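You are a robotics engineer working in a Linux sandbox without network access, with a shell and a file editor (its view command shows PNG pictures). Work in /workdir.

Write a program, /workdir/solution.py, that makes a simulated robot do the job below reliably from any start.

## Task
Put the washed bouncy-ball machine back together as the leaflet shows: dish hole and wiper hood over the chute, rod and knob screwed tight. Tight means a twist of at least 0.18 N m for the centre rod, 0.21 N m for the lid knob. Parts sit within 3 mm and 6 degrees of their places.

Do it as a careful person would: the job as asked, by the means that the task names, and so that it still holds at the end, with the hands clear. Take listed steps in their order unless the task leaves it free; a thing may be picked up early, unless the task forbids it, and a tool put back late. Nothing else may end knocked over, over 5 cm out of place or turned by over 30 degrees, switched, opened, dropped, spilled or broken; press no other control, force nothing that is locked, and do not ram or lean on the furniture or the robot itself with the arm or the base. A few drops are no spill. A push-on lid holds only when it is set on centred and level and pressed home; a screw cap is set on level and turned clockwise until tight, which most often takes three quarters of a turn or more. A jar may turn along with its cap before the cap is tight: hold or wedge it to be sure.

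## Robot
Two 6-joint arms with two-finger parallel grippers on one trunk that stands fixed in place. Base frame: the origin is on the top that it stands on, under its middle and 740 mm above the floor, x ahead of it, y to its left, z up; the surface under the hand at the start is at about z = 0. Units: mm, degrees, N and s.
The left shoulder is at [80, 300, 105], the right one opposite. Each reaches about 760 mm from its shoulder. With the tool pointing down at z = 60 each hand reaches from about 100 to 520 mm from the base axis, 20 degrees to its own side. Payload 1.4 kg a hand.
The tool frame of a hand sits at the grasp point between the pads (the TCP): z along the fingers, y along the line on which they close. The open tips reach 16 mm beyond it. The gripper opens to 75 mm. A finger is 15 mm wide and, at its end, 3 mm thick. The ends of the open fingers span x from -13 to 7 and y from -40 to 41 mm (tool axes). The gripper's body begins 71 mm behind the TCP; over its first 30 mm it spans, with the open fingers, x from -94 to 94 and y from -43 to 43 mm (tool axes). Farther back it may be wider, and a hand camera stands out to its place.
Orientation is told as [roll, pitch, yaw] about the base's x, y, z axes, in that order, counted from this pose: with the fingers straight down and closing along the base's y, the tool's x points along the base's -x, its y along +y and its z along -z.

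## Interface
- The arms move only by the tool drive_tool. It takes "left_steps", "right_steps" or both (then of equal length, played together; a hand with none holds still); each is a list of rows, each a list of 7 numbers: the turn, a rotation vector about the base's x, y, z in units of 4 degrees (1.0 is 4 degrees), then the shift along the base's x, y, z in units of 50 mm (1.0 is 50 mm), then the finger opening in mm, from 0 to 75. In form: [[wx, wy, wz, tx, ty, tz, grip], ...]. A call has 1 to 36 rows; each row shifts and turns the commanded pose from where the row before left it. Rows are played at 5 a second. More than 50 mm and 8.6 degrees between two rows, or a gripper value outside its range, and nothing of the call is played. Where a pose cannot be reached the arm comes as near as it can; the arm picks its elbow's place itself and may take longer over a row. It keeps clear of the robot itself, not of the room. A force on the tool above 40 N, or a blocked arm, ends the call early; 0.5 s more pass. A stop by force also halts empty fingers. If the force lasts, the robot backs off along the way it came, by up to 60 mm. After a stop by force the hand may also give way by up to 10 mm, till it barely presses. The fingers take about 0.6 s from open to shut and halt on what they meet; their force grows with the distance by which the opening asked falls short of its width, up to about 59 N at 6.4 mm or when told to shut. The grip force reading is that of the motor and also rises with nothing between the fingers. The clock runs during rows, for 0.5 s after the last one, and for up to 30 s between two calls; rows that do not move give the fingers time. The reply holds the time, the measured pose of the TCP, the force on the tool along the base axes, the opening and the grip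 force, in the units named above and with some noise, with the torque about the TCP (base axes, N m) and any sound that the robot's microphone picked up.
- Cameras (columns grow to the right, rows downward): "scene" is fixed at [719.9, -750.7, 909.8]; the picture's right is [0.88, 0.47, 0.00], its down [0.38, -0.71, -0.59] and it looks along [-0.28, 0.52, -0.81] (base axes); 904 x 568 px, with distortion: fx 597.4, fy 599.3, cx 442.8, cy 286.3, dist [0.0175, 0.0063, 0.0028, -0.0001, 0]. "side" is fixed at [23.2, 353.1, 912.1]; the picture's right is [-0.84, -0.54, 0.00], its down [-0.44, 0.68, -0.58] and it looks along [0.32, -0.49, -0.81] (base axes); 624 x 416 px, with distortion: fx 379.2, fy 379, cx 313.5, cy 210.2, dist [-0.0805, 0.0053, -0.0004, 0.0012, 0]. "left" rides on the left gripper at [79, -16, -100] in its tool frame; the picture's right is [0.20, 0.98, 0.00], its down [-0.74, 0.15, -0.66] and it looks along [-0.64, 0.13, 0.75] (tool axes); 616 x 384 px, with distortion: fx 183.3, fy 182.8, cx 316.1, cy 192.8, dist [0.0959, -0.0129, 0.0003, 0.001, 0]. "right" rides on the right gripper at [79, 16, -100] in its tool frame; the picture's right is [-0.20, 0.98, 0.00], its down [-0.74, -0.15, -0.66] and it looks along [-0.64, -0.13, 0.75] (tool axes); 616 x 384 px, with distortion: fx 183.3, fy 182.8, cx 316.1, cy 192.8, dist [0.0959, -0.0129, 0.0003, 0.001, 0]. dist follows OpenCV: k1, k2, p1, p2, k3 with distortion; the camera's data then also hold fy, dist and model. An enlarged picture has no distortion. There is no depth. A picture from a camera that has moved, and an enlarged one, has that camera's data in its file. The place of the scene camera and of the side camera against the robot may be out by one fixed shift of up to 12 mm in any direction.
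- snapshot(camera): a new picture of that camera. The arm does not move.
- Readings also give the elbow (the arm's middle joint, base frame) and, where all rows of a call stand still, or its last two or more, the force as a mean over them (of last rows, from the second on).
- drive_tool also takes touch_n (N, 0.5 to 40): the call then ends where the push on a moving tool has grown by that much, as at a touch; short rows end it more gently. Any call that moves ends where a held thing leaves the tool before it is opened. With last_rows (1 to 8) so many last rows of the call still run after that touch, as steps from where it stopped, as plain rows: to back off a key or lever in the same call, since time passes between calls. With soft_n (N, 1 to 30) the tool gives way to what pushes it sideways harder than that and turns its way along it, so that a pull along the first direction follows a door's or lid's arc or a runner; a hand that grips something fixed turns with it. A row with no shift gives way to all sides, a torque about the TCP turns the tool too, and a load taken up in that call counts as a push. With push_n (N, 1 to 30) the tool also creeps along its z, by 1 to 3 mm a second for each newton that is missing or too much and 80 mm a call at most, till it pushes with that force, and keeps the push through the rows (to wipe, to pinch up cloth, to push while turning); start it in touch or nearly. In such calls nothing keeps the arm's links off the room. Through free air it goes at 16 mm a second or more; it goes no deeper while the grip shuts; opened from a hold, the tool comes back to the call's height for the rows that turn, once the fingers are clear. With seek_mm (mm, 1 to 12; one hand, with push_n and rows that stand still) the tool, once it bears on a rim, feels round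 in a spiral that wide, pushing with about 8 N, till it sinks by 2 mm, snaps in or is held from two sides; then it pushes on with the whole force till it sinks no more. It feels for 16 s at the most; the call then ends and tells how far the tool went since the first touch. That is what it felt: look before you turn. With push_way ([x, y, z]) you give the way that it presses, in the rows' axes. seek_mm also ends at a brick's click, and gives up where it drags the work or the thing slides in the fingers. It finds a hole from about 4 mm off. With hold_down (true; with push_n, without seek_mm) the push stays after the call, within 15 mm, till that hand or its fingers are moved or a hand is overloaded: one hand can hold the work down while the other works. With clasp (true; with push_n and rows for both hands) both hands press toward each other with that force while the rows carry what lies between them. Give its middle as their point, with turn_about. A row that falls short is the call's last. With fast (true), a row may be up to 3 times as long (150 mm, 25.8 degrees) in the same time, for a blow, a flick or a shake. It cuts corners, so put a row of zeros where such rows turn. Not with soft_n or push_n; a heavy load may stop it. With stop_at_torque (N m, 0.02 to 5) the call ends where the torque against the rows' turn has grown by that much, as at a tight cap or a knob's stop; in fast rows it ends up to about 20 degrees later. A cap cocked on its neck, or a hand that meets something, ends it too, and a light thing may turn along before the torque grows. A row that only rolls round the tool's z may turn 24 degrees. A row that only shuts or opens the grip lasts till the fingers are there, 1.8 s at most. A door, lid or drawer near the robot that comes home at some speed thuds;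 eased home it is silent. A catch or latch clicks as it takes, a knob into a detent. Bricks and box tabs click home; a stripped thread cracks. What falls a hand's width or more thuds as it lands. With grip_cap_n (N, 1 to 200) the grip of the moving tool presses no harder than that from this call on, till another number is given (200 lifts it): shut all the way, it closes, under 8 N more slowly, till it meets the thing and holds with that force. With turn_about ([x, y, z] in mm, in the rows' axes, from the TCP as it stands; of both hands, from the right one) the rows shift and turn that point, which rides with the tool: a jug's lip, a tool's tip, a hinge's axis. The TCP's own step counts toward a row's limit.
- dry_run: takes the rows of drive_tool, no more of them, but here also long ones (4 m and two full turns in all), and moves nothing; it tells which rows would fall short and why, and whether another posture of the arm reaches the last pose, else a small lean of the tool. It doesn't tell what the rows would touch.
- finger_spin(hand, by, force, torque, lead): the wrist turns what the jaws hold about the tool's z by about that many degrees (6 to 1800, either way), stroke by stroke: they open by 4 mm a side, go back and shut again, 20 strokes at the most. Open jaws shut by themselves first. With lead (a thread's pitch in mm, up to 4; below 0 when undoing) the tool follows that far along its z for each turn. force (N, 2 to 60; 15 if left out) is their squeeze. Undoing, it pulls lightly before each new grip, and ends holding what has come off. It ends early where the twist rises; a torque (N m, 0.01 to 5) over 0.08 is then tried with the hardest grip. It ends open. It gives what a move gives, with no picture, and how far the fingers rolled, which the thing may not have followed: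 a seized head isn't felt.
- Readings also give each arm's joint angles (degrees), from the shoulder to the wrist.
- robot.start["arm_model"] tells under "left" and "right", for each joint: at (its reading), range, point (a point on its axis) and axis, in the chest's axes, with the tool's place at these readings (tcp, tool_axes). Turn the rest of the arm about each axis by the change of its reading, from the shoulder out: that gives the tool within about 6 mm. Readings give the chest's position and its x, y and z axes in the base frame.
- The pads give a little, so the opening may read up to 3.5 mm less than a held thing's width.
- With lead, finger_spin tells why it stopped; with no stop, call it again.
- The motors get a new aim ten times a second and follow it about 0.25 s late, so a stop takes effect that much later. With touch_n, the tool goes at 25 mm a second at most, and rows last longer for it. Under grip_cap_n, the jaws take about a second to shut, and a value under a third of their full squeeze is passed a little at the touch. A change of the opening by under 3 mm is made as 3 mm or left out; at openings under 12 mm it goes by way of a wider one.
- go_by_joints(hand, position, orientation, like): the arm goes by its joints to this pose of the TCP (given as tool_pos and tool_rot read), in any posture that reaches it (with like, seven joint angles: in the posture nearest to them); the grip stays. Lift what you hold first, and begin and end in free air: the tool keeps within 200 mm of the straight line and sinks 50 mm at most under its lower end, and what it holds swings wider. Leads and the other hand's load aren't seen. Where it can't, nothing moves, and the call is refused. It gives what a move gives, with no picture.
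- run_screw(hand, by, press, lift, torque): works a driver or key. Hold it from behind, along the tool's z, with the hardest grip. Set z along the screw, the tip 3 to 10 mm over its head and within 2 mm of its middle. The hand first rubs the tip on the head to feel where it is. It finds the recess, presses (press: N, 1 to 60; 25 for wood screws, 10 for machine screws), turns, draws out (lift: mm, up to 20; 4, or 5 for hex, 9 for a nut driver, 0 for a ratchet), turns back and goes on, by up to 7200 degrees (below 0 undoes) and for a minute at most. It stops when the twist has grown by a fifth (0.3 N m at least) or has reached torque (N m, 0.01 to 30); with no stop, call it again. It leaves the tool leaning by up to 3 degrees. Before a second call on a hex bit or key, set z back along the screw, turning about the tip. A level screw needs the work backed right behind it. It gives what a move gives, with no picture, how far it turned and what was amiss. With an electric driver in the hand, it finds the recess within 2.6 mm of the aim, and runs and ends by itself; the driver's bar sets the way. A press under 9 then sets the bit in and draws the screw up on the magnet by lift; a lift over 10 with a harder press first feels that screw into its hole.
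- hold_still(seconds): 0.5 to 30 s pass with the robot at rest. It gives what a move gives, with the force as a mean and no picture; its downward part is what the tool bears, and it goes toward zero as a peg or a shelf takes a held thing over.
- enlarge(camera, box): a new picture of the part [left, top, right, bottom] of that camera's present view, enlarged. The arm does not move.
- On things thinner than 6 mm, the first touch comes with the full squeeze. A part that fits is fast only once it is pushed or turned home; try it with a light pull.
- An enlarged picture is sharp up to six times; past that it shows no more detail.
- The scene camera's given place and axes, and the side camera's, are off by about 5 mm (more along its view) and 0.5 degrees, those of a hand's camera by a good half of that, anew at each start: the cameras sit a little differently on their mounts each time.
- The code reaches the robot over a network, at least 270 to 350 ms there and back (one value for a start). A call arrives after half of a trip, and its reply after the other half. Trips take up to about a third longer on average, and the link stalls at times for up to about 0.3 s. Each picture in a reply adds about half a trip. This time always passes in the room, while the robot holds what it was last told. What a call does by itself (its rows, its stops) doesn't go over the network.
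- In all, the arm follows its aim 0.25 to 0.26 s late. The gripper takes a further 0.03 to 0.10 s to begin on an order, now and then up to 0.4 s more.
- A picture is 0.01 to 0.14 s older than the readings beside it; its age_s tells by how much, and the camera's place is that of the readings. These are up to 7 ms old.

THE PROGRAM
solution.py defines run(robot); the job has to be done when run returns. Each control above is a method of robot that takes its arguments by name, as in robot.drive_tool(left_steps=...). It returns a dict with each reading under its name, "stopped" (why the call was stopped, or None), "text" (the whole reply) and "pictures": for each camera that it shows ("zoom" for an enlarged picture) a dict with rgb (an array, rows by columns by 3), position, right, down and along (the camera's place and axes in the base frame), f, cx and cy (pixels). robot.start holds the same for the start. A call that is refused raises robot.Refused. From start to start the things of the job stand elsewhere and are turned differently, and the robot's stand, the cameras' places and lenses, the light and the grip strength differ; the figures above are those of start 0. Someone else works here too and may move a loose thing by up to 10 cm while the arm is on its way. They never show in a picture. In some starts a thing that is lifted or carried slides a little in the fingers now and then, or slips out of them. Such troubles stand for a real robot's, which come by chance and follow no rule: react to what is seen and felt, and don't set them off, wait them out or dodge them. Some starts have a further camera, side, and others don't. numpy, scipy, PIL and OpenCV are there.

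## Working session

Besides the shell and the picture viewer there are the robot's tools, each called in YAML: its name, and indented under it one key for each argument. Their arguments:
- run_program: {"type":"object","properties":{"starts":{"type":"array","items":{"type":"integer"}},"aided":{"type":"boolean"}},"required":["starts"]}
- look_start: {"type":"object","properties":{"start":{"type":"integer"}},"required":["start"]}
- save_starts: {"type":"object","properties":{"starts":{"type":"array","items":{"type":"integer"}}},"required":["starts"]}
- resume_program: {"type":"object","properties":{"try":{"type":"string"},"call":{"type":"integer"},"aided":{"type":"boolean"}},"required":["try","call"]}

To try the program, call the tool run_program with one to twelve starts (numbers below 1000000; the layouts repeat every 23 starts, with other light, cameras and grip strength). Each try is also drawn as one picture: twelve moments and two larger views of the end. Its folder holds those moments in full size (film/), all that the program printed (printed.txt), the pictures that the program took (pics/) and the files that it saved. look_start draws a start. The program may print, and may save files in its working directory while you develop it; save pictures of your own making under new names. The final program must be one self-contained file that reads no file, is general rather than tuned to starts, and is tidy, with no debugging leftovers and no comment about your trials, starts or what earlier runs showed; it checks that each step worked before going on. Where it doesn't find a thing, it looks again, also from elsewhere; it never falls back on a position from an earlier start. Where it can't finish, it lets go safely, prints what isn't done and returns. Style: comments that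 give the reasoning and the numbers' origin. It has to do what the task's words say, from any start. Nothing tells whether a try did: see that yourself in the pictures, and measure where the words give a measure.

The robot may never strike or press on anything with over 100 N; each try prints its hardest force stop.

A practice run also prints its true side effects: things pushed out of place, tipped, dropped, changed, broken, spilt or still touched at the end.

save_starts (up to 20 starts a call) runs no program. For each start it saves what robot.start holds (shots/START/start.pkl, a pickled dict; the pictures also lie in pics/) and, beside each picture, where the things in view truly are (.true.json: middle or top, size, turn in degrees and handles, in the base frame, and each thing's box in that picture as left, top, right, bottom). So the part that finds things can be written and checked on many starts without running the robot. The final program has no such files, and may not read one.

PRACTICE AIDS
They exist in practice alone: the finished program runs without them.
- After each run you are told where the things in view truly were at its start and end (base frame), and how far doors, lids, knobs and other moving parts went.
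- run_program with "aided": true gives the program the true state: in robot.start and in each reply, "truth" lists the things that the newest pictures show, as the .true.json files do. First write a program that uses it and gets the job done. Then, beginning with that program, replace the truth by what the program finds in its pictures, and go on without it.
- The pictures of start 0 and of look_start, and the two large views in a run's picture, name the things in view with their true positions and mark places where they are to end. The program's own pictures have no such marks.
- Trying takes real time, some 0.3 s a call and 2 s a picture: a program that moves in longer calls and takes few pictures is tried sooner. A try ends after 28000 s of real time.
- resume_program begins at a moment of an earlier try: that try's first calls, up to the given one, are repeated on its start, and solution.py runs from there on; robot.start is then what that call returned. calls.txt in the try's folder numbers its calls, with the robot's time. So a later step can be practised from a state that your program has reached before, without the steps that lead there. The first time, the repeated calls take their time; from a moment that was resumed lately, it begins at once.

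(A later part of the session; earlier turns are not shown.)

```bash
cd /workdir; cat src/i_rig.py src/j_room.py
```

```text
# ---------------------------------------------------------------- the robot

class Trouble(Exception):
    """A step did not work out."""


class Moved(Trouble):
    """A thing was found in a new place, so the plan is out of date."""


def ease(count):
    return (1 - np.cos(np.pi * np.arange(1, count + 1) / count)) / 2


class Rig:
    """The arms and cameras. All poses that go in and out are true ones, not readings."""

    def __init__(self, robot):
        self.robot, self.belief, self.rng = robot, Belief(), np.random.default_rng(0)
        self.lenses, self.mounts = robot.start["pictures"], {}
        self.aim = {side: tool_of(side, robot.start) for side in SIDES}
        self.lag = {side: np.zeros(6) for side in SIDES}
        self.held = None  # the leg under way, while its part is in the hand
        self.grip = {side: float(np.clip(robot.start[side + "_width"], 0, 75)) for side in SIDES}
        self.take(robot.start)
        for camera, picture in self.lenses.items():
            told = View(camera, picture).told
            # The spreads are the mounting errors that the task names.
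            if camera in SIDES:
                self.mounts[camera] = inv(self.aim[camera]) @ told
                self.belief.add(camera + " eye", self.mounts[camera], spread(0.2, 0.2, 3.2, 3.2), camera)
            else:
                self.belief.add(camera + " eye", told, spread(0.5, 0.5, 8, 8))

    def take(self, reply):
        self.reply = reply
        for side in SIDES:
            self.belief.read(side, solve_joints(side, tool_of(side, reply))[0])
            self.belief.shapes[side] = make_fingers(round(self.width(side)))

    def width(self, side):
        return self.reply[side + "_width"]

    def wrench(self, side):
        return np.r_[self.reply[side + "_wrist_torque"], self.reply[side + "_force"]]

    def holds(self, side):
        return self.held is not None and self.held.side == side

    def frames(self, side):
        return self.belief.linkage(side).frames(self.belief.q[side])

    def joints(self, side, T):
        q, room = self.belief.linkage(side).joints(T)
        if np.min(room) < 0:
            raise Trouble("out of the %s arm's reach" % side)
        return q

    # Rows count from the commanded pose (the aim), which the robot doesn't tell, so it is tracked here.

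    def aim_for(self, side, q, press=0.0):
        """The aim under which the arm rests at q, its load borne, or pressed down by that many N."""
        if self.holds(side):
            centre = chain(side, q)[6][:3, :3] @ apply(self.belief.value[self.held.name], self.held.part.shape.middle)
            force = UP * (self.held.part.weight - press)
            q = q + give(side, q, np.r_[np.cross(centre, force) / 1000, force])
        return twisted(chain(side, q)[6], self.lag[side])

    def note_lag(self, side):
        """At rest in free air: friction leaves the arm a little off its goal, so aim off by as much."""
        miss = twist_to(self.aim_for(side, self.belief.q[side]), self.aim[side])
        self.lag[side] = self.lag[side] + miss * (0.9 if norm(miss[3:]) > 2.5 else 0.6)

    def play(self, side, aims, **options):
        """Sends the aim through these poses, one a row. Returns why it was stopped, or None."""
        way = [self.aim[side]]
        for T in aims:
            start, d = way[-1], twist_to(way[-1], T)
            count = int(max(norm(d[:3]) / 8, norm(d[3:]) / 45)) + 1  # within the limits of a row
            way += [twisted(start, d * (k + 1) / count) for k in range(count)]
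        rows = [[*map(float, twist_to(a, b) / [4, 4, 4, 50, 50, 50]), self.grip[side]] for a, b in zip(way, way[1:])]
        for first in range(0, len(rows), 36):
            self.take(self.robot.drive_tool(**{side + "_steps": rows[first:first + 36]}, **options))
            self.aim[side] = way[min(first + 36, len(rows))]
            stopped = self.reply["stopped"] or ("out of reach" if "out of reach" in self.reply["text"] else None)
            if stopped:
                # The aim is then left about where the tool got to.
                self.aim[side] = self.aim_for(side, self.belief.q[side])
                return stopped
        return None

    def move(self, side, stretches, free=True, press=0.0, **options):
        """Goes through lists of joint angles, halting after each so that the lagging arm cuts no corner."""
        off, aims = twist_to(self.aim_for(side, self.belief.q[side], press), self.aim[side]), []
        for qs in stretches:
            aims += [twisted(self.aim_for(side, q, press), off * (1 - t)) for q, t in zip(qs, ease(len(qs)))]
            aims, off = aims + aims[-1:], np.zeros(6)
        stopped = self.play(side, aims, **options)
        if free and not stopped:
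            self.note_lag(side)
        return stopped

    def glide(self, side, *goals, pace=8.0, **options):
        """Straight lines through these poses, at about pace mm a row, easing in and out."""
        stretches = []
        for start, T in zip((self.belief.pose(side), *goals), goals):
            d = twist_to(start, T)
            shares = ease(int(max(norm(d[3:]) / pace, norm(d[:3]) / 4)) + 3)
            stretches.append(self.joints(side, np.array([twisted(start, d * t) for t in shares])))
        stopped = self.move(side, stretches, **options)
        if stopped:
            raise Trouble("the %s hand was stopped: %s" % (side, stopped))

    def follow(self, side, corners):
        """Straight lines in joint angles; slower with a load."""
        stretches = []
        for a, b in zip(corners, corners[1:]):
            fine = chain(side, np.linspace(a, b, 20))[6]
            rates = np.array([twist_to(A, B) for A, B in zip(fine, fine[1:])]) * 19
            rows = max(np.linalg.norm(rates[:, 3:], axis=1).max() / 28, np.linalg.norm(rates[:, :3], axis=1).max() / 4.8)
            stretches.append(a + np.outer(ease(int(rows * (1.4 if self.holds(side) else 1)) + 3), b - a))
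        return self.move(side, stretches)

    def set_grip(self, side, opening, **options):
        self.grip[side] = float(opening)
        self.play(side, [self.aim[side]] * 3, **options)

    def photo(self, camera, X=None):
        """An enlarged picture that holds the points X, or the whole view."""
        lens, belief = self.lenses[camera], self.belief
        size = np.array(lens["rgb"].shape[1::-1], float)
        low, high = np.zeros(2), size
        if X is not None:
            x = apply(inv(belief.pose(camera + " eye")), X)
            x = np.clip(x[:, :2] / np.maximum(x[:, 2:], 10), -1.5, 1.5)
            k1, k2 = lens.get("dist", (0, 0))[:2]
            r2 = (x * x).sum(1, keepdims=True)
            uv = np.clip(x * (1 + k1 * r2 + k2 * r2 ** 2) * lens["f"] + [lens["cx"], lens["cy"]], 0, size)
            half = np.clip(((uv.max(0) - uv.min(0) + 8) / size).max(), 1 / 6, 1) * size / 2
            middle = np.clip((uv.max(0) + uv.min(0)) / 2, half, size - half)
            low, high = middle - half, middle + half
        reply = self.robot.enlarge(camera=camera, box=[int(round(v)) for v in (*low, *high)])
        view = View(camera + " eye", reply["pictures"]["zoom"])
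        if camera in SIDES:
            belief.read(camera, solve_joints(camera, view.told @ inv(self.mounts[camera]))[0])
        return self.masked(view)

    def masked(self, view):
        """Tells a view where it was taken from and what the arms hide in it."""
        view.T = self.belief.pose(view.camera)
        for side in SIDES:
            if side + " eye" != view.camera:
                frames = self.frames(side)
                view.arms = np.vstack([view.arms, carried(frames[6], hand_balls(side, 75)[2 * len(FINGER):]),
                                       *(carried(frames[k], balls) for k, balls in LINK_BALLS.items())])
        return view


# ---------------------------------------------------------------- looking and moving about

SEEN = {"globe": 0.28, "rod": 0.35, "chute": 0.35, "mechanism": 0.35}  # clear and shiny parts show fewer edges
SHIFT = 100  # mm by which someone may move a thing


def folded(side, outward):
    """An arm folded up high over its base, turned that far toward its own side."""
    return np.array([outward if side == "left" else -outward, -45.0, 85, 80, 0, 0])


class Scout(Rig):
    def __init__(self, robot):
        super().__init__(robot)
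        self.machine = ["foot"]

    def group(self, name):
        """The things that move with this one."""
        return list(self.machine) if name in self.machine else [name]

    def loose(self):
        """What stands on the table; the foot stands for all that is on it."""
        return [n for n in self.belief.shapes if self.belief.parent[n] is None]

    def note_table(self):
        """Whatever lies between the things and the robot's bases is surely table."""
        X = np.vstack([apply(self.belief.pose(n), SHAPES[n].corners) for n in self.loose()] + list(BASE.values()))
        self.table = Hull([(x, y, z) for x, y, _ in X for z in (-100, 100)])

    def around(self, names, camera):
        """Points round these things, as far out as they may be off."""
        belief = self.belief
        doubt = max(np.sqrt(np.trace(belief.cov(n, camera + " eye")[3:, 3:])) for n in names)
        X = np.vstack([apply(belief.pose(n), belief.shapes[n].corners) for n in names])
        return np.vstack([X + d for d in np.vstack([np.eye(3), -np.eye(3)]) * (3 + 2 * doubt)])

    def see(self, view, names, keep=True):
        """Fits things to a picture. Those that it doesn't bear out are left as they were.

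        Tells for each whether it is there, or None where too little of it is in sight.
        """
        for name in set(names) - set(SIDES):
            self.belief.blur(name, spread(0.03, 0.08, 0.08, 0.03))
        there, names = {}, list(names)
        while names:
            trial, sights = self.belief.fitted([view], names)
            for name in names:
                # The machine is judged as a whole, since most of its parts show little.
                mine = [s for s in sights if s.thing in (self.group(name) if name == "foot" else [name])]
                found, needed = (sum(len(s.pts) * share(s) for s in mine)
                                 for share in (lambda s: s.match, lambda s: SEEN.get(s.thing, 0.4)))
                there[name] = bool(found > needed) if needed > 10 else None
            wrong = [n for n in names if there[n] is False or (n in self.machine and there.get("foot") is False)]
            if not wrong:
                self.belief = trial if keep else self.belief
                break
            names = [n for n in names if n not in wrong]
        return there

    def look(self, camera, names, X=None):
        return self.see(self.photo(camera, self.around(names, camera) if X is None else X), names)

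    def cameras(self, side):
        return sorted(self.lenses, key=lambda camera: (camera != side, camera in SIDES))

    def in_sight(self, camera, names):
        """How many edge samples of these things a camera could see now."""
        view = self.masked(View(camera + " eye", self.lenses[camera]))
        return sum(len(self.belief.outline(view, name, 200)[0]) for name in names)

    def confirm(self, side, name):
        """Is the thing where it is thought to be? Asks one camera after the other."""
        group = self.group(name)
        for camera in self.cameras(side):
            if self.in_sight(camera, group) > 30:
                there = self.look(camera, group)[group[0]]
                if there is not None:
                    return there
        return None

    def look_round(self, side):
        """Checks all that this hand's camera sees, and finds again what has moved."""
        names = [n for name in self.loose() for n in self.group(name)]
        there = self.see(self.photo(side), names, keep=False)
        moved = [n for n in self.loose() if there[n] is False and not self.confirm(side, n)]
        for name in moved:
            self.find(name)
        return moved

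    def space(self, side, opening, things=None):
        """The room for an arm and its load; with things given, for a bare arm among those alone."""
        belief, mate = self.belief, SIDES[side == "left"]
        if things is not None:
            return Space(belief.linkage(side), things, opening)
        load = (self.held.part.shape, belief.value[self.held.name]) if self.holds(side) else None
        return Space(belief.linkage(side), self.things(), opening, arm_balls(mate, self.frames(mate)), load)

    def things(self, without=()):
        belief = self.belief
        things = {n: (shape, belief.pose(n), 0 if n in self.machine else 4 if n in PARTS else 8)
                  for n, shape in belief.shapes.items() if n not in (*SIDES, *without) and belief.parent[n] not in SIDES}
        if "leaflet" in things:
            things["wall"] = (WALL, belief.pose("leaflet"), 0)
        return things

    def wary_space(self, side):
        """The room that is left wherever a part may have been moved to meanwhile."""
        space = self.space(side, self.grip[side] or self.width(side))
        for name in set(self.loose()) & set(PARTS):
            X = np.vstack([apply(self.belief.pose(n, name), SHAPES[n].corners) for n in self.group(name)])
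            zone = pillar(round(np.hypot(*X[:, :2].T).max() + SHIFT, -1), round(X[:, 2].max(), -1))
            space.things[name + " zone"] = (zone, flat(*self.belief.pose(name)[:2, 3]), -10)
        return space

    def travel(self, side, q, wary=False):
        if np.abs(q - self.belief.q[side]).max() < 1:
            return
        near = self.space(side, self.grip[side] or self.width(side))
        for space, keep in [(self.wary_space(side), 20)] * wary + [(near, 25), (near, 10)]:
            corners = space.route(self.belief.q[side], q, self.rng, keep)
            if corners is not None:
                stopped = self.follow(side, corners)
                if stopped:
                    raise Trouble("the %s arm was stopped on its way: %s" % (side, stopped))
                return
        raise Trouble("no free way for the %s arm" % side)

    def above(self, side, T):
        """Joint angles of a safe pose over T. High up, the arm can only point outward."""
        out = unit((T[:3, 3] - BASE[side]) * [1, 1, 0])
        moves = sorted(((up + 2 * lean + 1.2 * abs(back), up, lean, back) for up in range(0, 320, 20)
                        for lean in range(0, 61, 10) for back in range(-80, 161, 40)))
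        q, room = self.belief.linkage(side).joints(np.array(
            [twisted(T, np.r_[np.cross(out, UP) * lean, UP * up - out * back]) for _, up, lean, back in moves]))
        space, q = self.wary_space(side), q[room > 6]
        for first in range(0, len(q), 30):
            free = np.flatnonzero(space.gap(q[first:first + 30]) > 22)
            if len(free):
                return q[first + free[0]]
        return None

    def rise(self, side):
        q = self.above(side, self.belief.pose(side))
        if q is not None:
            self.travel(side, q)

    def wake(self):
        """Nothing is known of the table yet, so the hands first go straight up, above all but the leaflet."""
        for side in SIDES:
            T = self.belief.pose(side)
            out = unit((T[:3, 3] - BASE[side]) * [1, 1, 0])
            self.glide(side, twisted(T, np.r_[np.cross(out, UP) * 35, UP * (250 - T[2, 3])]), pace=15)
            self.follow(side, [self.belief.q[side], folded(side, 45)])

    def park(self, side):
        q = folded(side, 45)
        if np.abs(self.belief.q[side] - q).max() > 5:
            self.rise(side)
            self.travel(side, q, wary=True)

    def approach(self, side, goal, name):
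        """Crosses high over the table, makes sure that nothing has moved, and only then goes down."""
        lookout = self.above(side, goal())
        self.rise(side)
        if lookout is not None:
            self.travel(side, lookout, wary=True)
        if name is not None and self.confirm(side, name) is False:
            self.find(name)
            raise Moved(name)
        if self.look_round(side):
            raise Moved("a part")
        self.travel(side, self.joints(side, goal()))
```

```bash
cd /workdir; cat src/k_job.py; cat dbg.py prog_aided.py truthinit.py mk.py
```

```text
# ---------------------------------------------------------------- the job

class Job(Scout):
    def __init__(self, robot):
        super().__init__(robot)
        self.shunned = {}  # extra cost of grasps that have failed

    # ---- planning

    def stand(self, part, T, things, **way):
        space = functools.lru_cache(None)(lambda side, opening: self.space(side, opening, things))
        return Stand(part, T, {side: self.belief.linkage(side) for side in SIDES}, space, **way)

    def seat_stand(self, part, foot, things):
        return self.stand(part, foot @ part.seat, things, lift=part.over, sweep=STROKE if part.tight else 0, opening="loose")

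    def plan(self, part):
        """The next carry: to the seat, or first to a spot on the table from where that is easier."""
        things = self.things([part.name])
        own = {side: np.array([g.cost + self.shunned.get((part.name, side, i), 0) for i, g in enumerate(part.grasps)])
               for side in SIDES}
        if self.held:
            first = {side: np.where((np.arange(len(own[side])) == self.held.g) & self.holds(side), own[side], np.inf)
                     for side in SIDES}
        else:
            here = self.stand(part, self.belief.pose(part.name), things)
            first = {side: own[side] + cost for side, cost in here.costs().items()}
        seat = self.seat_stand(part, self.belief.pose("foot"), things)
        best, end = seat.choose(first), seat
        # Setting the part down on the way counts as much as a few awkward grasps.
        limit = best[0] - 4 if best else np.inf
        if limit > 0:
            last, ways = {side: own[side] + cost for side, cost in seat.costs().items()}, []
            for x, y, cost in self.free_spots(part, things):
                for yaw in range(0, 360 // part.fold, 30):
                    spot = self.stand(part, flat(x, y, 0, yaw), things)
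                    ways.append((cost + sum(min((c[side] + spot.least(side)).min() for side in SIDES) for c in (first, last)),
                                 cost, spot))
            for bound, cost, spot in sorted(ways, key=lambda way: way[0])[:80]:
                if bound >= limit - 0.3:
                    break
                there = spot.choose(first, limit - cost)
                onward = there and spot.choose(last, limit - cost - there[0])
                if onward:
                    best, end, limit = there, spot, cost + there[0] + onward[0]
        if best is None:
            raise Trouble("no grasp reaches both the %s and its seat" % part.name)
        _, side, g = best
        return Leg(part, side, g, None if self.held else here.place(side, g), end.place(side, g), None if end is seat else end.T)

    def free_spots(self, part, things):
        """(x, y, cost) of places to set a part down: between where things stood, so surely on the table."""
        X = np.stack(np.meshgrid(np.arange(120, 560, 15), np.arange(-450, 451, 15), [10.0]), -1).reshape(-1, 3)
        X = X[self.table.distance(X) < 0]
        room = np.full(len(X), 150.0)
        for shape, T, pad in {**FIXTURES, **things}.values():
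            room = np.minimum(room, Hull(apply(T, shape.corners) * [1, 1, 100] - 100 * UP).distance(X) - pad)
        room -= np.linalg.norm(part.shape.corners[:, :2], axis=1).max()
        spots = []
        for i in np.argsort(-room):
            if room[i] > 8 and all(norm(X[i, :2] - spot[:2]) > 55 for spot in spots):
                spots.append((*X[i, :2], max(0, 30 - room[i]) / 15))
        return spots

    # ---- picking up and setting down

    def line_up(self, side, goal, look, within):
        """Looks and corrects till the tool is at goal(), within that many mm and degrees."""
        for attempt in range(6):
            look()
            miss = twist_to(self.belief.pose(side), goal())
            if max(norm(miss[:3]), norm(miss[3:5]), abs(miss[5]) - 2) < within * (1 + attempt / 4):
                return
            # A short step sticks in the joints' friction; a hop and a slow descent don't.
            self.glide(side, raised(goal(), 7), goal(), pace=4)
        raise Trouble("the %s hand can't be lined up" % side)

    def pick(self, leg):
        part, name, side, grasp = leg.part, leg.name, leg.side, leg.grasp
        tool = lambda share: self.belief.pose(name) @ leg.take @ grasp.off(share)

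        def look():
            if self.look(side, [name])[name] is False:
                raise Trouble("lost sight of the " + name)

        self.grip[side] = grasp.wide
        self.approach(side, lambda: tool(1), name)
        self.line_up(side, lambda: tool(1), look, 2.0)
        self.glide(side, tool(0), pace=5)
        self.line_up(side, lambda: tool(0), look, 1.6)
        self.set_grip(side, 0)
        if not grasp.width - 4.5 < self.width(side) < grasp.width + 2.5:
            self.set_grip(side, grasp.wide)
            raise Trouble("missed the " + name)
        self.held, start = leg, self.belief.pose(side)
        self.belief.add(name, inv(grasp.T), np.diag(np.square([1.5, 2.5, 2.5, 1.5, 0.6, 1.5])), side)
        self.glide(side, start, raised(start, LIFT))
        self.look(side, [name])

    def let_go(self, opening):
        """Hands the part's weight over to what it stands on, so that the hand doesn't spring up, and opens."""
        side, self.held = self.held.side, None
        self.glide(side, self.belief.pose(side), free=False)
        self.set_grip(side, opening)

    def withdraw(self, leg):
        self.glide(leg.side, self.belief.pose(leg.side) @ inv(leg.grasp.T) @ leg.grasp.off(1), pace=6)

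    def put_down(self, leg):
        name, side = leg.name, leg.side
        tool = lambda h: raised(leg.spot, h) @ leg.put @ inv(self.belief.value[name])
        self.approach(side, lambda: tool(LIFT), None)
        self.look(side, [name])
        self.glide(side, tool(LIFT), tool(14))
        self.lower(leg, tool, 14, -12)
        T = self.belief.pose(name)
        self.let_go(leg.grasp.wide)
        self.belief.add(name, flat(*T[:2, 3], 0, yaw_of(T)), spread(0.03, 3, 5, 0.1))
        self.withdraw(leg)
        self.look(side, [name])

    # ---- putting in

    def height(self, leg, tool):
        """How far the held part is above where tool(0) would put it."""
        part = self.belief.value[leg.name]
        return ((self.belief.pose(leg.side) - tool(0)) @ part)[2, 3]

    def lower(self, leg, tool, start, end):
        """Goes down in short steps, since a soft wrist slides off what it is pressed on. Tells if it got there."""
        for h in np.linspace(start, end, int(np.ceil((start - end) / 4.5)) + 1)[1:]:
            self.move(leg.side, [self.joints(leg.side, np.array([tool(h + 2), tool(h)]))], free=False)
            if self.height(leg, tool) > h + 5:
                return False
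        return True

    def sway(self, leg, T, radius, sink):
        """Circles round the tool pose T, pressing straight down just so hard that a free part would sink that far."""
        side, part = leg.side, self.belief.value[leg.name]
        q = self.joints(side, T)
        soft = ((self.aim_for(side, q) - self.aim_for(side, q, 1.0)) @ part)[2, 3]
        t = np.arange(1, 25) / 24
        size, a = np.sin(np.pi * t), 6 * np.pi * t
        way = [twisted(T, s * np.array([0, 0, 1.5 * np.sin(0.6 * b), radius * np.cos(b), radius * np.sin(b), 0]), (T @ part)[:3, 3])
               for s, b in zip(size, a)]
        self.move(side, [[q, q], self.joints(side, np.array(way))], free=False, press=min(sink / soft, leg.part.weight + 4))

    def watch(self, leg, h, slip):
        """A look at the held part and the machine, either of which may have slipped by about that much."""
        belief, name = self.belief, leg.name
        belief.blur(name, spread(slip, slip, 0.7 * slip, 0.7 * slip))
        belief.blur("foot", spread(0.05, slip, slip, 0.05))
        seat = belief.pose("foot") @ leg.part.seat
        X = np.vstack([self.around([name], leg.side), apply(seat, leg.part.shape.corners),
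                       *(seat[:3, 3] + d for d in np.vstack([np.eye(3), -np.eye(3)]) * 45)])
        there = self.look(leg.side, [name] + self.machine, X)
        if there["foot"] is False or there[name] is False:
            raise Trouble("lost sight of the " + (name if there["foot"] else "machine"))

    def insert(self, leg):
        part, name, side = leg.part, leg.name, leg.side
        seat = lambda h: self.belief.pose("foot") @ raised(part.seat, h) @ leg.put
        tool = lambda h: seat(h) @ inv(self.belief.value[name])
        self.approach(side, lambda: tool(part.over), "foot")
        self.watch(leg, part.over, 1.0)
        self.glide(side, tool(part.over))
        for attempt in range(4):
            h = part.gates[0] + 5
            self.glide(side, tool(h + 7), tool(h), pace=6)
            self.line_up(side, lambda: tool(h), lambda: self.watch(leg, h, 0.3), 0.7)
            for goal in [gate + 5 for gate in part.gates[1:]] + [-3]:
                while not self.lower(leg, tool, h, goal) and self.height(leg, tool) > 2:
                    h = self.height(leg, tool)
                    self.sway(leg, tool(h), 3.5, 8)
                    if self.height(leg, tool) > h - 2:
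                        break
                    h = self.height(leg, tool)
                h = self.height(leg, tool)
                if h > goal + 6:
                    break
                if goal < 0:
                    self.sway(leg, tool(max(h, 0)), 1.5, 14)
                self.watch(leg, h, 0.6)
            miss = twist_to(seat(0), self.belief.pose(name))
            if norm(miss[3:5]) < 2.5 and abs(miss[5]) < 2 and norm(miss[:3]) < 3.5:
                return miss
            self.glide(side, raised(self.belief.pose(side), 6), tool(part.gates[0] + 14), pace=5, free=False)
            self.watch(leg, h, 1.5)
        raise Trouble("the %s doesn't go in" % name)

    def release(self, leg):
        name, side = leg.name, leg.side
        self.belief.attach(name, "foot")
        self.let_go(leg.grasp.loose)
        self.belief.blur(name, spread(1, 1, 0.7, 0.7))
        self.machine.append(name)
        self.withdraw(leg)
        self.rise(side)
        self.look(side, self.machine)

    def install(self, part):
        for _ in range(8):
            try:
                leg = self.plan(part)
                if not self.held:
                    self.park(SIDES[leg.side == "left"])
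                    self.pick(leg)
                self.held = leg
                if leg.spot is None:
                    self.insert(leg)
                    self.release(leg)
                    return
                self.put_down(leg)
            except Moved:
                pass
        raise Trouble("the %s isn't in" % part.name)
# ---- debugging wrapper (never part of the final program)
import pickle, time, traceback, os
np.set_printoptions(precision=2, suppress=True, linewidth=200)
LOG = open('log.txt', 'w')
def log(*a):
    print(*a, file=LOG, flush=True)
class Spy:
    def __init__(self, robot, n=0):
        self._r, self.n, self.truth, self.start, self.t = robot, n, {}, robot.start, 0
        self.Refused = robot.Refused
        self._note(robot.start)
    def _note(self, r):
        for t in r.get('truth', []): self.truth[NAMES.get(t['name'], t['name'])] = dict(t, n=self.n)
        self.t = r.get('t', self.t)
    def __getattr__(self, k):
        f = getattr(self._r, k)
        def g(**kw):
            r = f(**kw); self.n += 1; self._note(r)
            if k != 'enlarge':
                s = 'left' if 'left_steps' in kw or kw.get('hand') == 'left' else 'right'
                log('  #%d t%.0f %s %s n%d %s' % (self.n, self.t, k[:4], s[0], len(kw.get(s + '_steps', ())), {a: b for a, b in kw.items() if 'steps' not in a} or ''),
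                    r.get(s + '_tool_pos'), 'F', r.get(s + '_force'), 'M', r.get(s + '_wrist_torque'), 'w', r.get(s + '_width'), r.get('stopped') or '', r.get('sound') or '')
                extra = [l for l in r['text'].split('\n') if l.strip() and not l.startswith(('left_', 'right_', 'chest', 't:', 'truth')) and 'joints allow' not in l and 'every row is in' not in l]
                if extra: log('     TEXT', ' | '.join(extra)[:400])
            return r
        return g
def true_err(job, n):
    t = job.robot.truth.get(n)
    if t is None or t['n'] != job.robot.n or n not in SHAPES: return ''
    T = job.belief.pose(n); c = apply(T, SHAPES[n].middle)
    return 'err%s yaw%.1f tilt%.1f/%.1f' % (np.round(c - t['centre'], 1), wrap(yaw_of(T) - t['yaw'], 360 / PARTS[n].fold if n in PARTS else 360), tilt_of(T), t.get('tilt', 0))
def true_seat(job, n):
    t, f = job.robot.truth.get(n), job.robot.truth.get('foot')
    if t is None or f is None: return ''
    F = truth_pose(f); S = F @ PARTS[n].seat
    d = F[:3, :3].T @ (np.array(t['centre']) - apply(S, SHAPES[n].middle))
    return 'TRUE %s yaw %.0f tilt %.0f (#%d)' % (np.round(d, 1), wrap(t['yaw'] - f['yaw'], 360 / PARTS[n].fold), t.get('tilt', 0), t['n'])
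SAVE = dict(pics=True, views=False)
_see = Scout.see
_fitted = Belief.fitted
LAST = {}
def fitted(self, views, names):
    trial, sights = _fitted(self, views, names)
    LAST.update({s.thing: (s.match, len(s.pts)) for s in sights}); return trial, sights
Belief.fitted = fitted
def see(self, v, names, *a, **k):
    before = self.belief.copy(); t0 = time.process_time(); LAST.clear()
    if SAVE['views']:
        os.makedirs('v', exist_ok=True)
        b = before.copy(); b.shapes = {n: (None if n in SHAPES else s) for n, s in b.shapes.items()}
        open('v/%04d.pkl' % self.robot.n, 'wb').write(dumb((b, [dict(vars(v), smooth=None, fields={})], names, self.robot.truth)))
    out = _see(self, v, names, *a, **k)
    wide = k.get('keep') is False
    rel = true_seat(self, self.held.name) if self.held and 'foot' in names and not wide else ''
    if rel:
        d = twist_to(self.held.part.seat @ self.held.put, self.belief.pose(self.held.name, 'foot')); rel += ' BELIEF %s' % np.round(d[[3, 4, 5, 2, 0, 1]], 1)
    log(' see #%d %s %.1fs' % (self.robot.n, v.camera[:-4], time.process_time() - t0),
        '; '.join('%s%s %.2f/%d%s' % (n[:4], {True: '', False: '!!', None: '?'}[s], *LAST.get(n, (0, 0)), ' ' + true_err(self, n) if i < 1 and not rel and not wide else '') for i, (n, s) in enumerate(out.items()) if not wide or s is False or (s and LAST[n][0] < .5)), rel)
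    if SAVE['pics']:
        os.makedirs('o', exist_ok=True)
        im = np.clip(v.rgb[..., ::-1] * 1.0, 0, 255).astype(np.uint8)
        for b, col in ((before, (0, 0, 255)), (self.belief, (0, 255, 255))):
            for n in names:
                pts, _ = b.outline(v, n, 200)
                for u in v.project(apply(b.pose(n), pts))[0]:
                    cv2.circle(im, (int(u[0] * 16), int(u[1] * 16)), 9, col, -1, cv2.LINE_AA, 4)
        cv2.imwrite('o/%04d.jpg' % self.robot.n, im, [1, 85])
    return out
Scout.see = see
def traced(name):
    f = getattr(Job, name)
    def g(self, *a, **k):
        log('>> %s #%d' % (name, self.robot.n), *[getattr(x, 'name', None) or (x if isinstance(x, str) else '') for x in a])
        try: r = f(self, *a, **k)
        except Trouble as e:
            if not getattr(e, 'told', 0): log('!! TROUBLE in %s: %r' % (name, e)); e.told = 1
            raise
        if isinstance(r, Leg): log('   leg', r.side, 'lean', r.grasp.lean, 'low', r.grasp.low, 'w', r.grasp.width, 'to', 'seat' if r.spot is None else r.spot[:2, 3])
        elif r is not None and name != 'plan': log('<< %s' % name, r)
        if name in ('insert', 'release', 'screw'): log('  ', a[0].name, true_seat(self, a[0].name))
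        return r
    setattr(Job, name, g)
for _n in ('plan', 'pick', 'insert', 'release', 'put_down', 'screw', 'survey', 'find', 'check', 'sway', 'approach', 'recover'):
    if hasattr(Job, _n): traced(_n)
def save_state(job, tag):
    keep = {k: v for k, v in vars(job).items() if k != 'robot'}
    if job.held: keep['held'] = copy.copy(job.held); keep['held'].part = None
    b = keep['belief'] = job.belief.copy()
    b.shapes = {n: (None if n in SHAPES else s) for n, s in b.shapes.items()}
    pickle.dump((job.robot.n, job.robot.truth, dumb(keep)), open('state_%s.pkl' % tag, 'wb'))
    log('== state %s at call %d' % (tag, job.robot.n))
class _P(pickle.Pickler):
    def reducer_override(self, o):
        if type(o).__name__ in ('Belief', 'Shape', 'Hull', 'Lathe', 'Leg', 'Grasp', 'View'): return (dict, ({'__cls': type(o).__name__, **vars(o)},))
        return NotImplemented
def dumb(o):
    import io
    f = io.BytesIO(); _P(f).dump(o); return f.getvalue()
def undumb(o):
    if isinstance(o, dict):
        d = {k: undumb(v) for k, v in o.items()}
        if '__cls' in d:
            x = object.__new__(globals()[d.pop('__cls')]); x.__dict__.update(d); return x
        return d
    if isinstance(o, list): return [undumb(v) for v in o]
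    if isinstance(o, tuple): return tuple(undumb(v) for v in o)
    return o
def load_state(robot, path):
    n, truth, keep = pickle.load(open(path, 'rb'))
    job = object.__new__(Job); job.__dict__.update(undumb(pickle.loads(keep)))
    job.belief.shapes = {n: SHAPES.get(n, s) for n, s in job.belief.shapes.items()}
    if job.held: job.held.part = PARTS[job.held.name]
    if robot is not None:
        job.robot = Spy(robot, n); job.robot.truth = {**truth, **job.robot.truth}
    return job

LAGS = []
_note_lag = Rig.note_lag
def note_lag(self, side):
    held = self.held.name if self.holds(side) else None
    LAGS.append((self.robot.n, side, self.aim[side], self.belief.q[side], held, held and self.belief.value[held], self.wrench(side), self.lag[side]))
    pickle.dump(LAGS, open('lags.pkl', 'wb'))
    return _note_lag(self, side)
Rig.note_lag = note_lag
START = int(os.getcwd().split('start')[-1]) if 'start' in os.getcwd() else -1
def truth_find(self, name):
    log('>> FIND(truth)', name)
    for cam in self.lenses: self.photo(cam)
    T = truth_pose(self.robot.truth[name]); log('   moved by', (T - self.belief.pose(name))[:2, 3])
    self.belief.add(name, T, spread(.03, 2, 2, .1))

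Scout.find = truth_find
def screw_test(job, name):
    part = PARTS[name]; leg = job.plan(part); job.park(SIDES[leg.side == 'left']); job.pick(leg)
    side, b = leg.side, job.belief
    seat = lambda h, a=0: job.belief.pose('foot') @ raised(part.seat, h) @ leg.put @ flat(0, 0, 0, -a)
    tool = lambda h, a=0: seat(h, a) @ inv(job.belief.value[name])
    job.approach(side, lambda: tool(part.over), 'foot')
    job.watch(leg, part.over, 1.0)
    h = part.gates[0] + 5
    job.glide(side, tool(part.over), tool(h + 7), tool(h), pace=6)
    job.line_up(side, lambda: tool(h), lambda: job.watch(leg, h, 0.3), 0.7)
    save_state(job, name + '_over')
    log('lower', job.lower(leg, tool, h, -3), job.height(leg, tool))
    job.watch(leg, 0, 0.5)
    save_state(job, name + '_on')
    h = job.height(leg, tool)
    for stroke in range(8):
        for a in range(15, STROKE + 1, 15):
            job.move(side, [job.joints(side, np.array([tool(h, x) for x in np.linspace(a - 12, a, 5)]))], free=False, press=part.weight + 2)
            if abs(job.wrench(side)[2]) > 0.5: break
        else: a = None
        job.photo('scene', job.around([name], 'scene')); log('   TRUTH', job.robot.truth[name], job.robot.truth['foot'])
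        if a: break
        h = job.height(leg, tool)
        job.move(side, [job.joints(side, np.array([tool(h, STROKE)] * 2))], free=False, press=part.weight)
        job.set_grip(side, leg.grasp.wide)
        job.move(side, [job.joints(side, np.array([tool(h, x) for x in STROKE * (1 - ease(18))]))], free=False, press=part.weight)
        job.set_grip(side, 0)
    job.move(side, [job.joints(side, np.array([job.belief.pose(side)] * 2))], free=False, press=part.weight)
    job.set_grip(side, leg.grasp.wide); job.held = None
    job.withdraw(leg)

def run(robot):
    spy = Spy(robot)
    SAVE['views'] = True
    job = Job(spy)
    try:
        job.wake()
        for cam in job.lenses: job.photo(cam)
        init_truth(job, spy.truth.values())
        for side in SIDES:
            job.look(side, [side])
        for cam in job.lenses:
            job.see(job.photo(cam), job.loose())
        save_state(job, 'start')
        if START == 28:
            return screw_test(job, 'rod')
        for name, part in list(PARTS.items())[1:]:
            if name == 'rod': break
            job.install(part)
            save_state(job, name)
    except Exception:
        log(traceback.format_exc()); print('ERR', traceback.format_exc()[-150:])
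NAMES={'machine foot':'foot','coin cup':'cup','ball chute':'chute','machine body':'body','coin mechanism':'mechanism','hopper dish':'dish','pocket wheel':'wheel','wiper plate':'wiper','clear globe':'globe','machine lid':'lid','centre rod':'rod','lid knob':'knob','ball machine leaflet':'leaflet','sealed jar of bouncy balls':'jar'}
def truth_pose(t):
    n=NAMES.get(t['name']); return flat(*t['centre'][:2],0,t['yaw'])@flat(0,{'foot':8,'wiper':4.6}.get(n,0))
def init_truth(job,truth):
    b=job.belief
    for t in truth:
        n=NAMES.get(t['name']); T=truth_pose(t)
        if n not in SHAPES: continue
        b.add(n,T,spread(.03,1.5 if n not in('rod','globe','lid','knob','jar') else .01,1.5,.1)); b.shapes[n]=SHAPES[n]
    job.note_table()
import sys,dev
src=dev.load(*'abcdefghijklmnop')
if len(sys.argv)>1: src+=open('/workdir/truthinit.py').read()+open('/workdir/dbg.py').read()+open(sys.argv[1]).read()
compile(src,'solution.py','exec')
open('/workdir/solution.py','w').write(src)
print(len(src.split('\n')),'lines')
```

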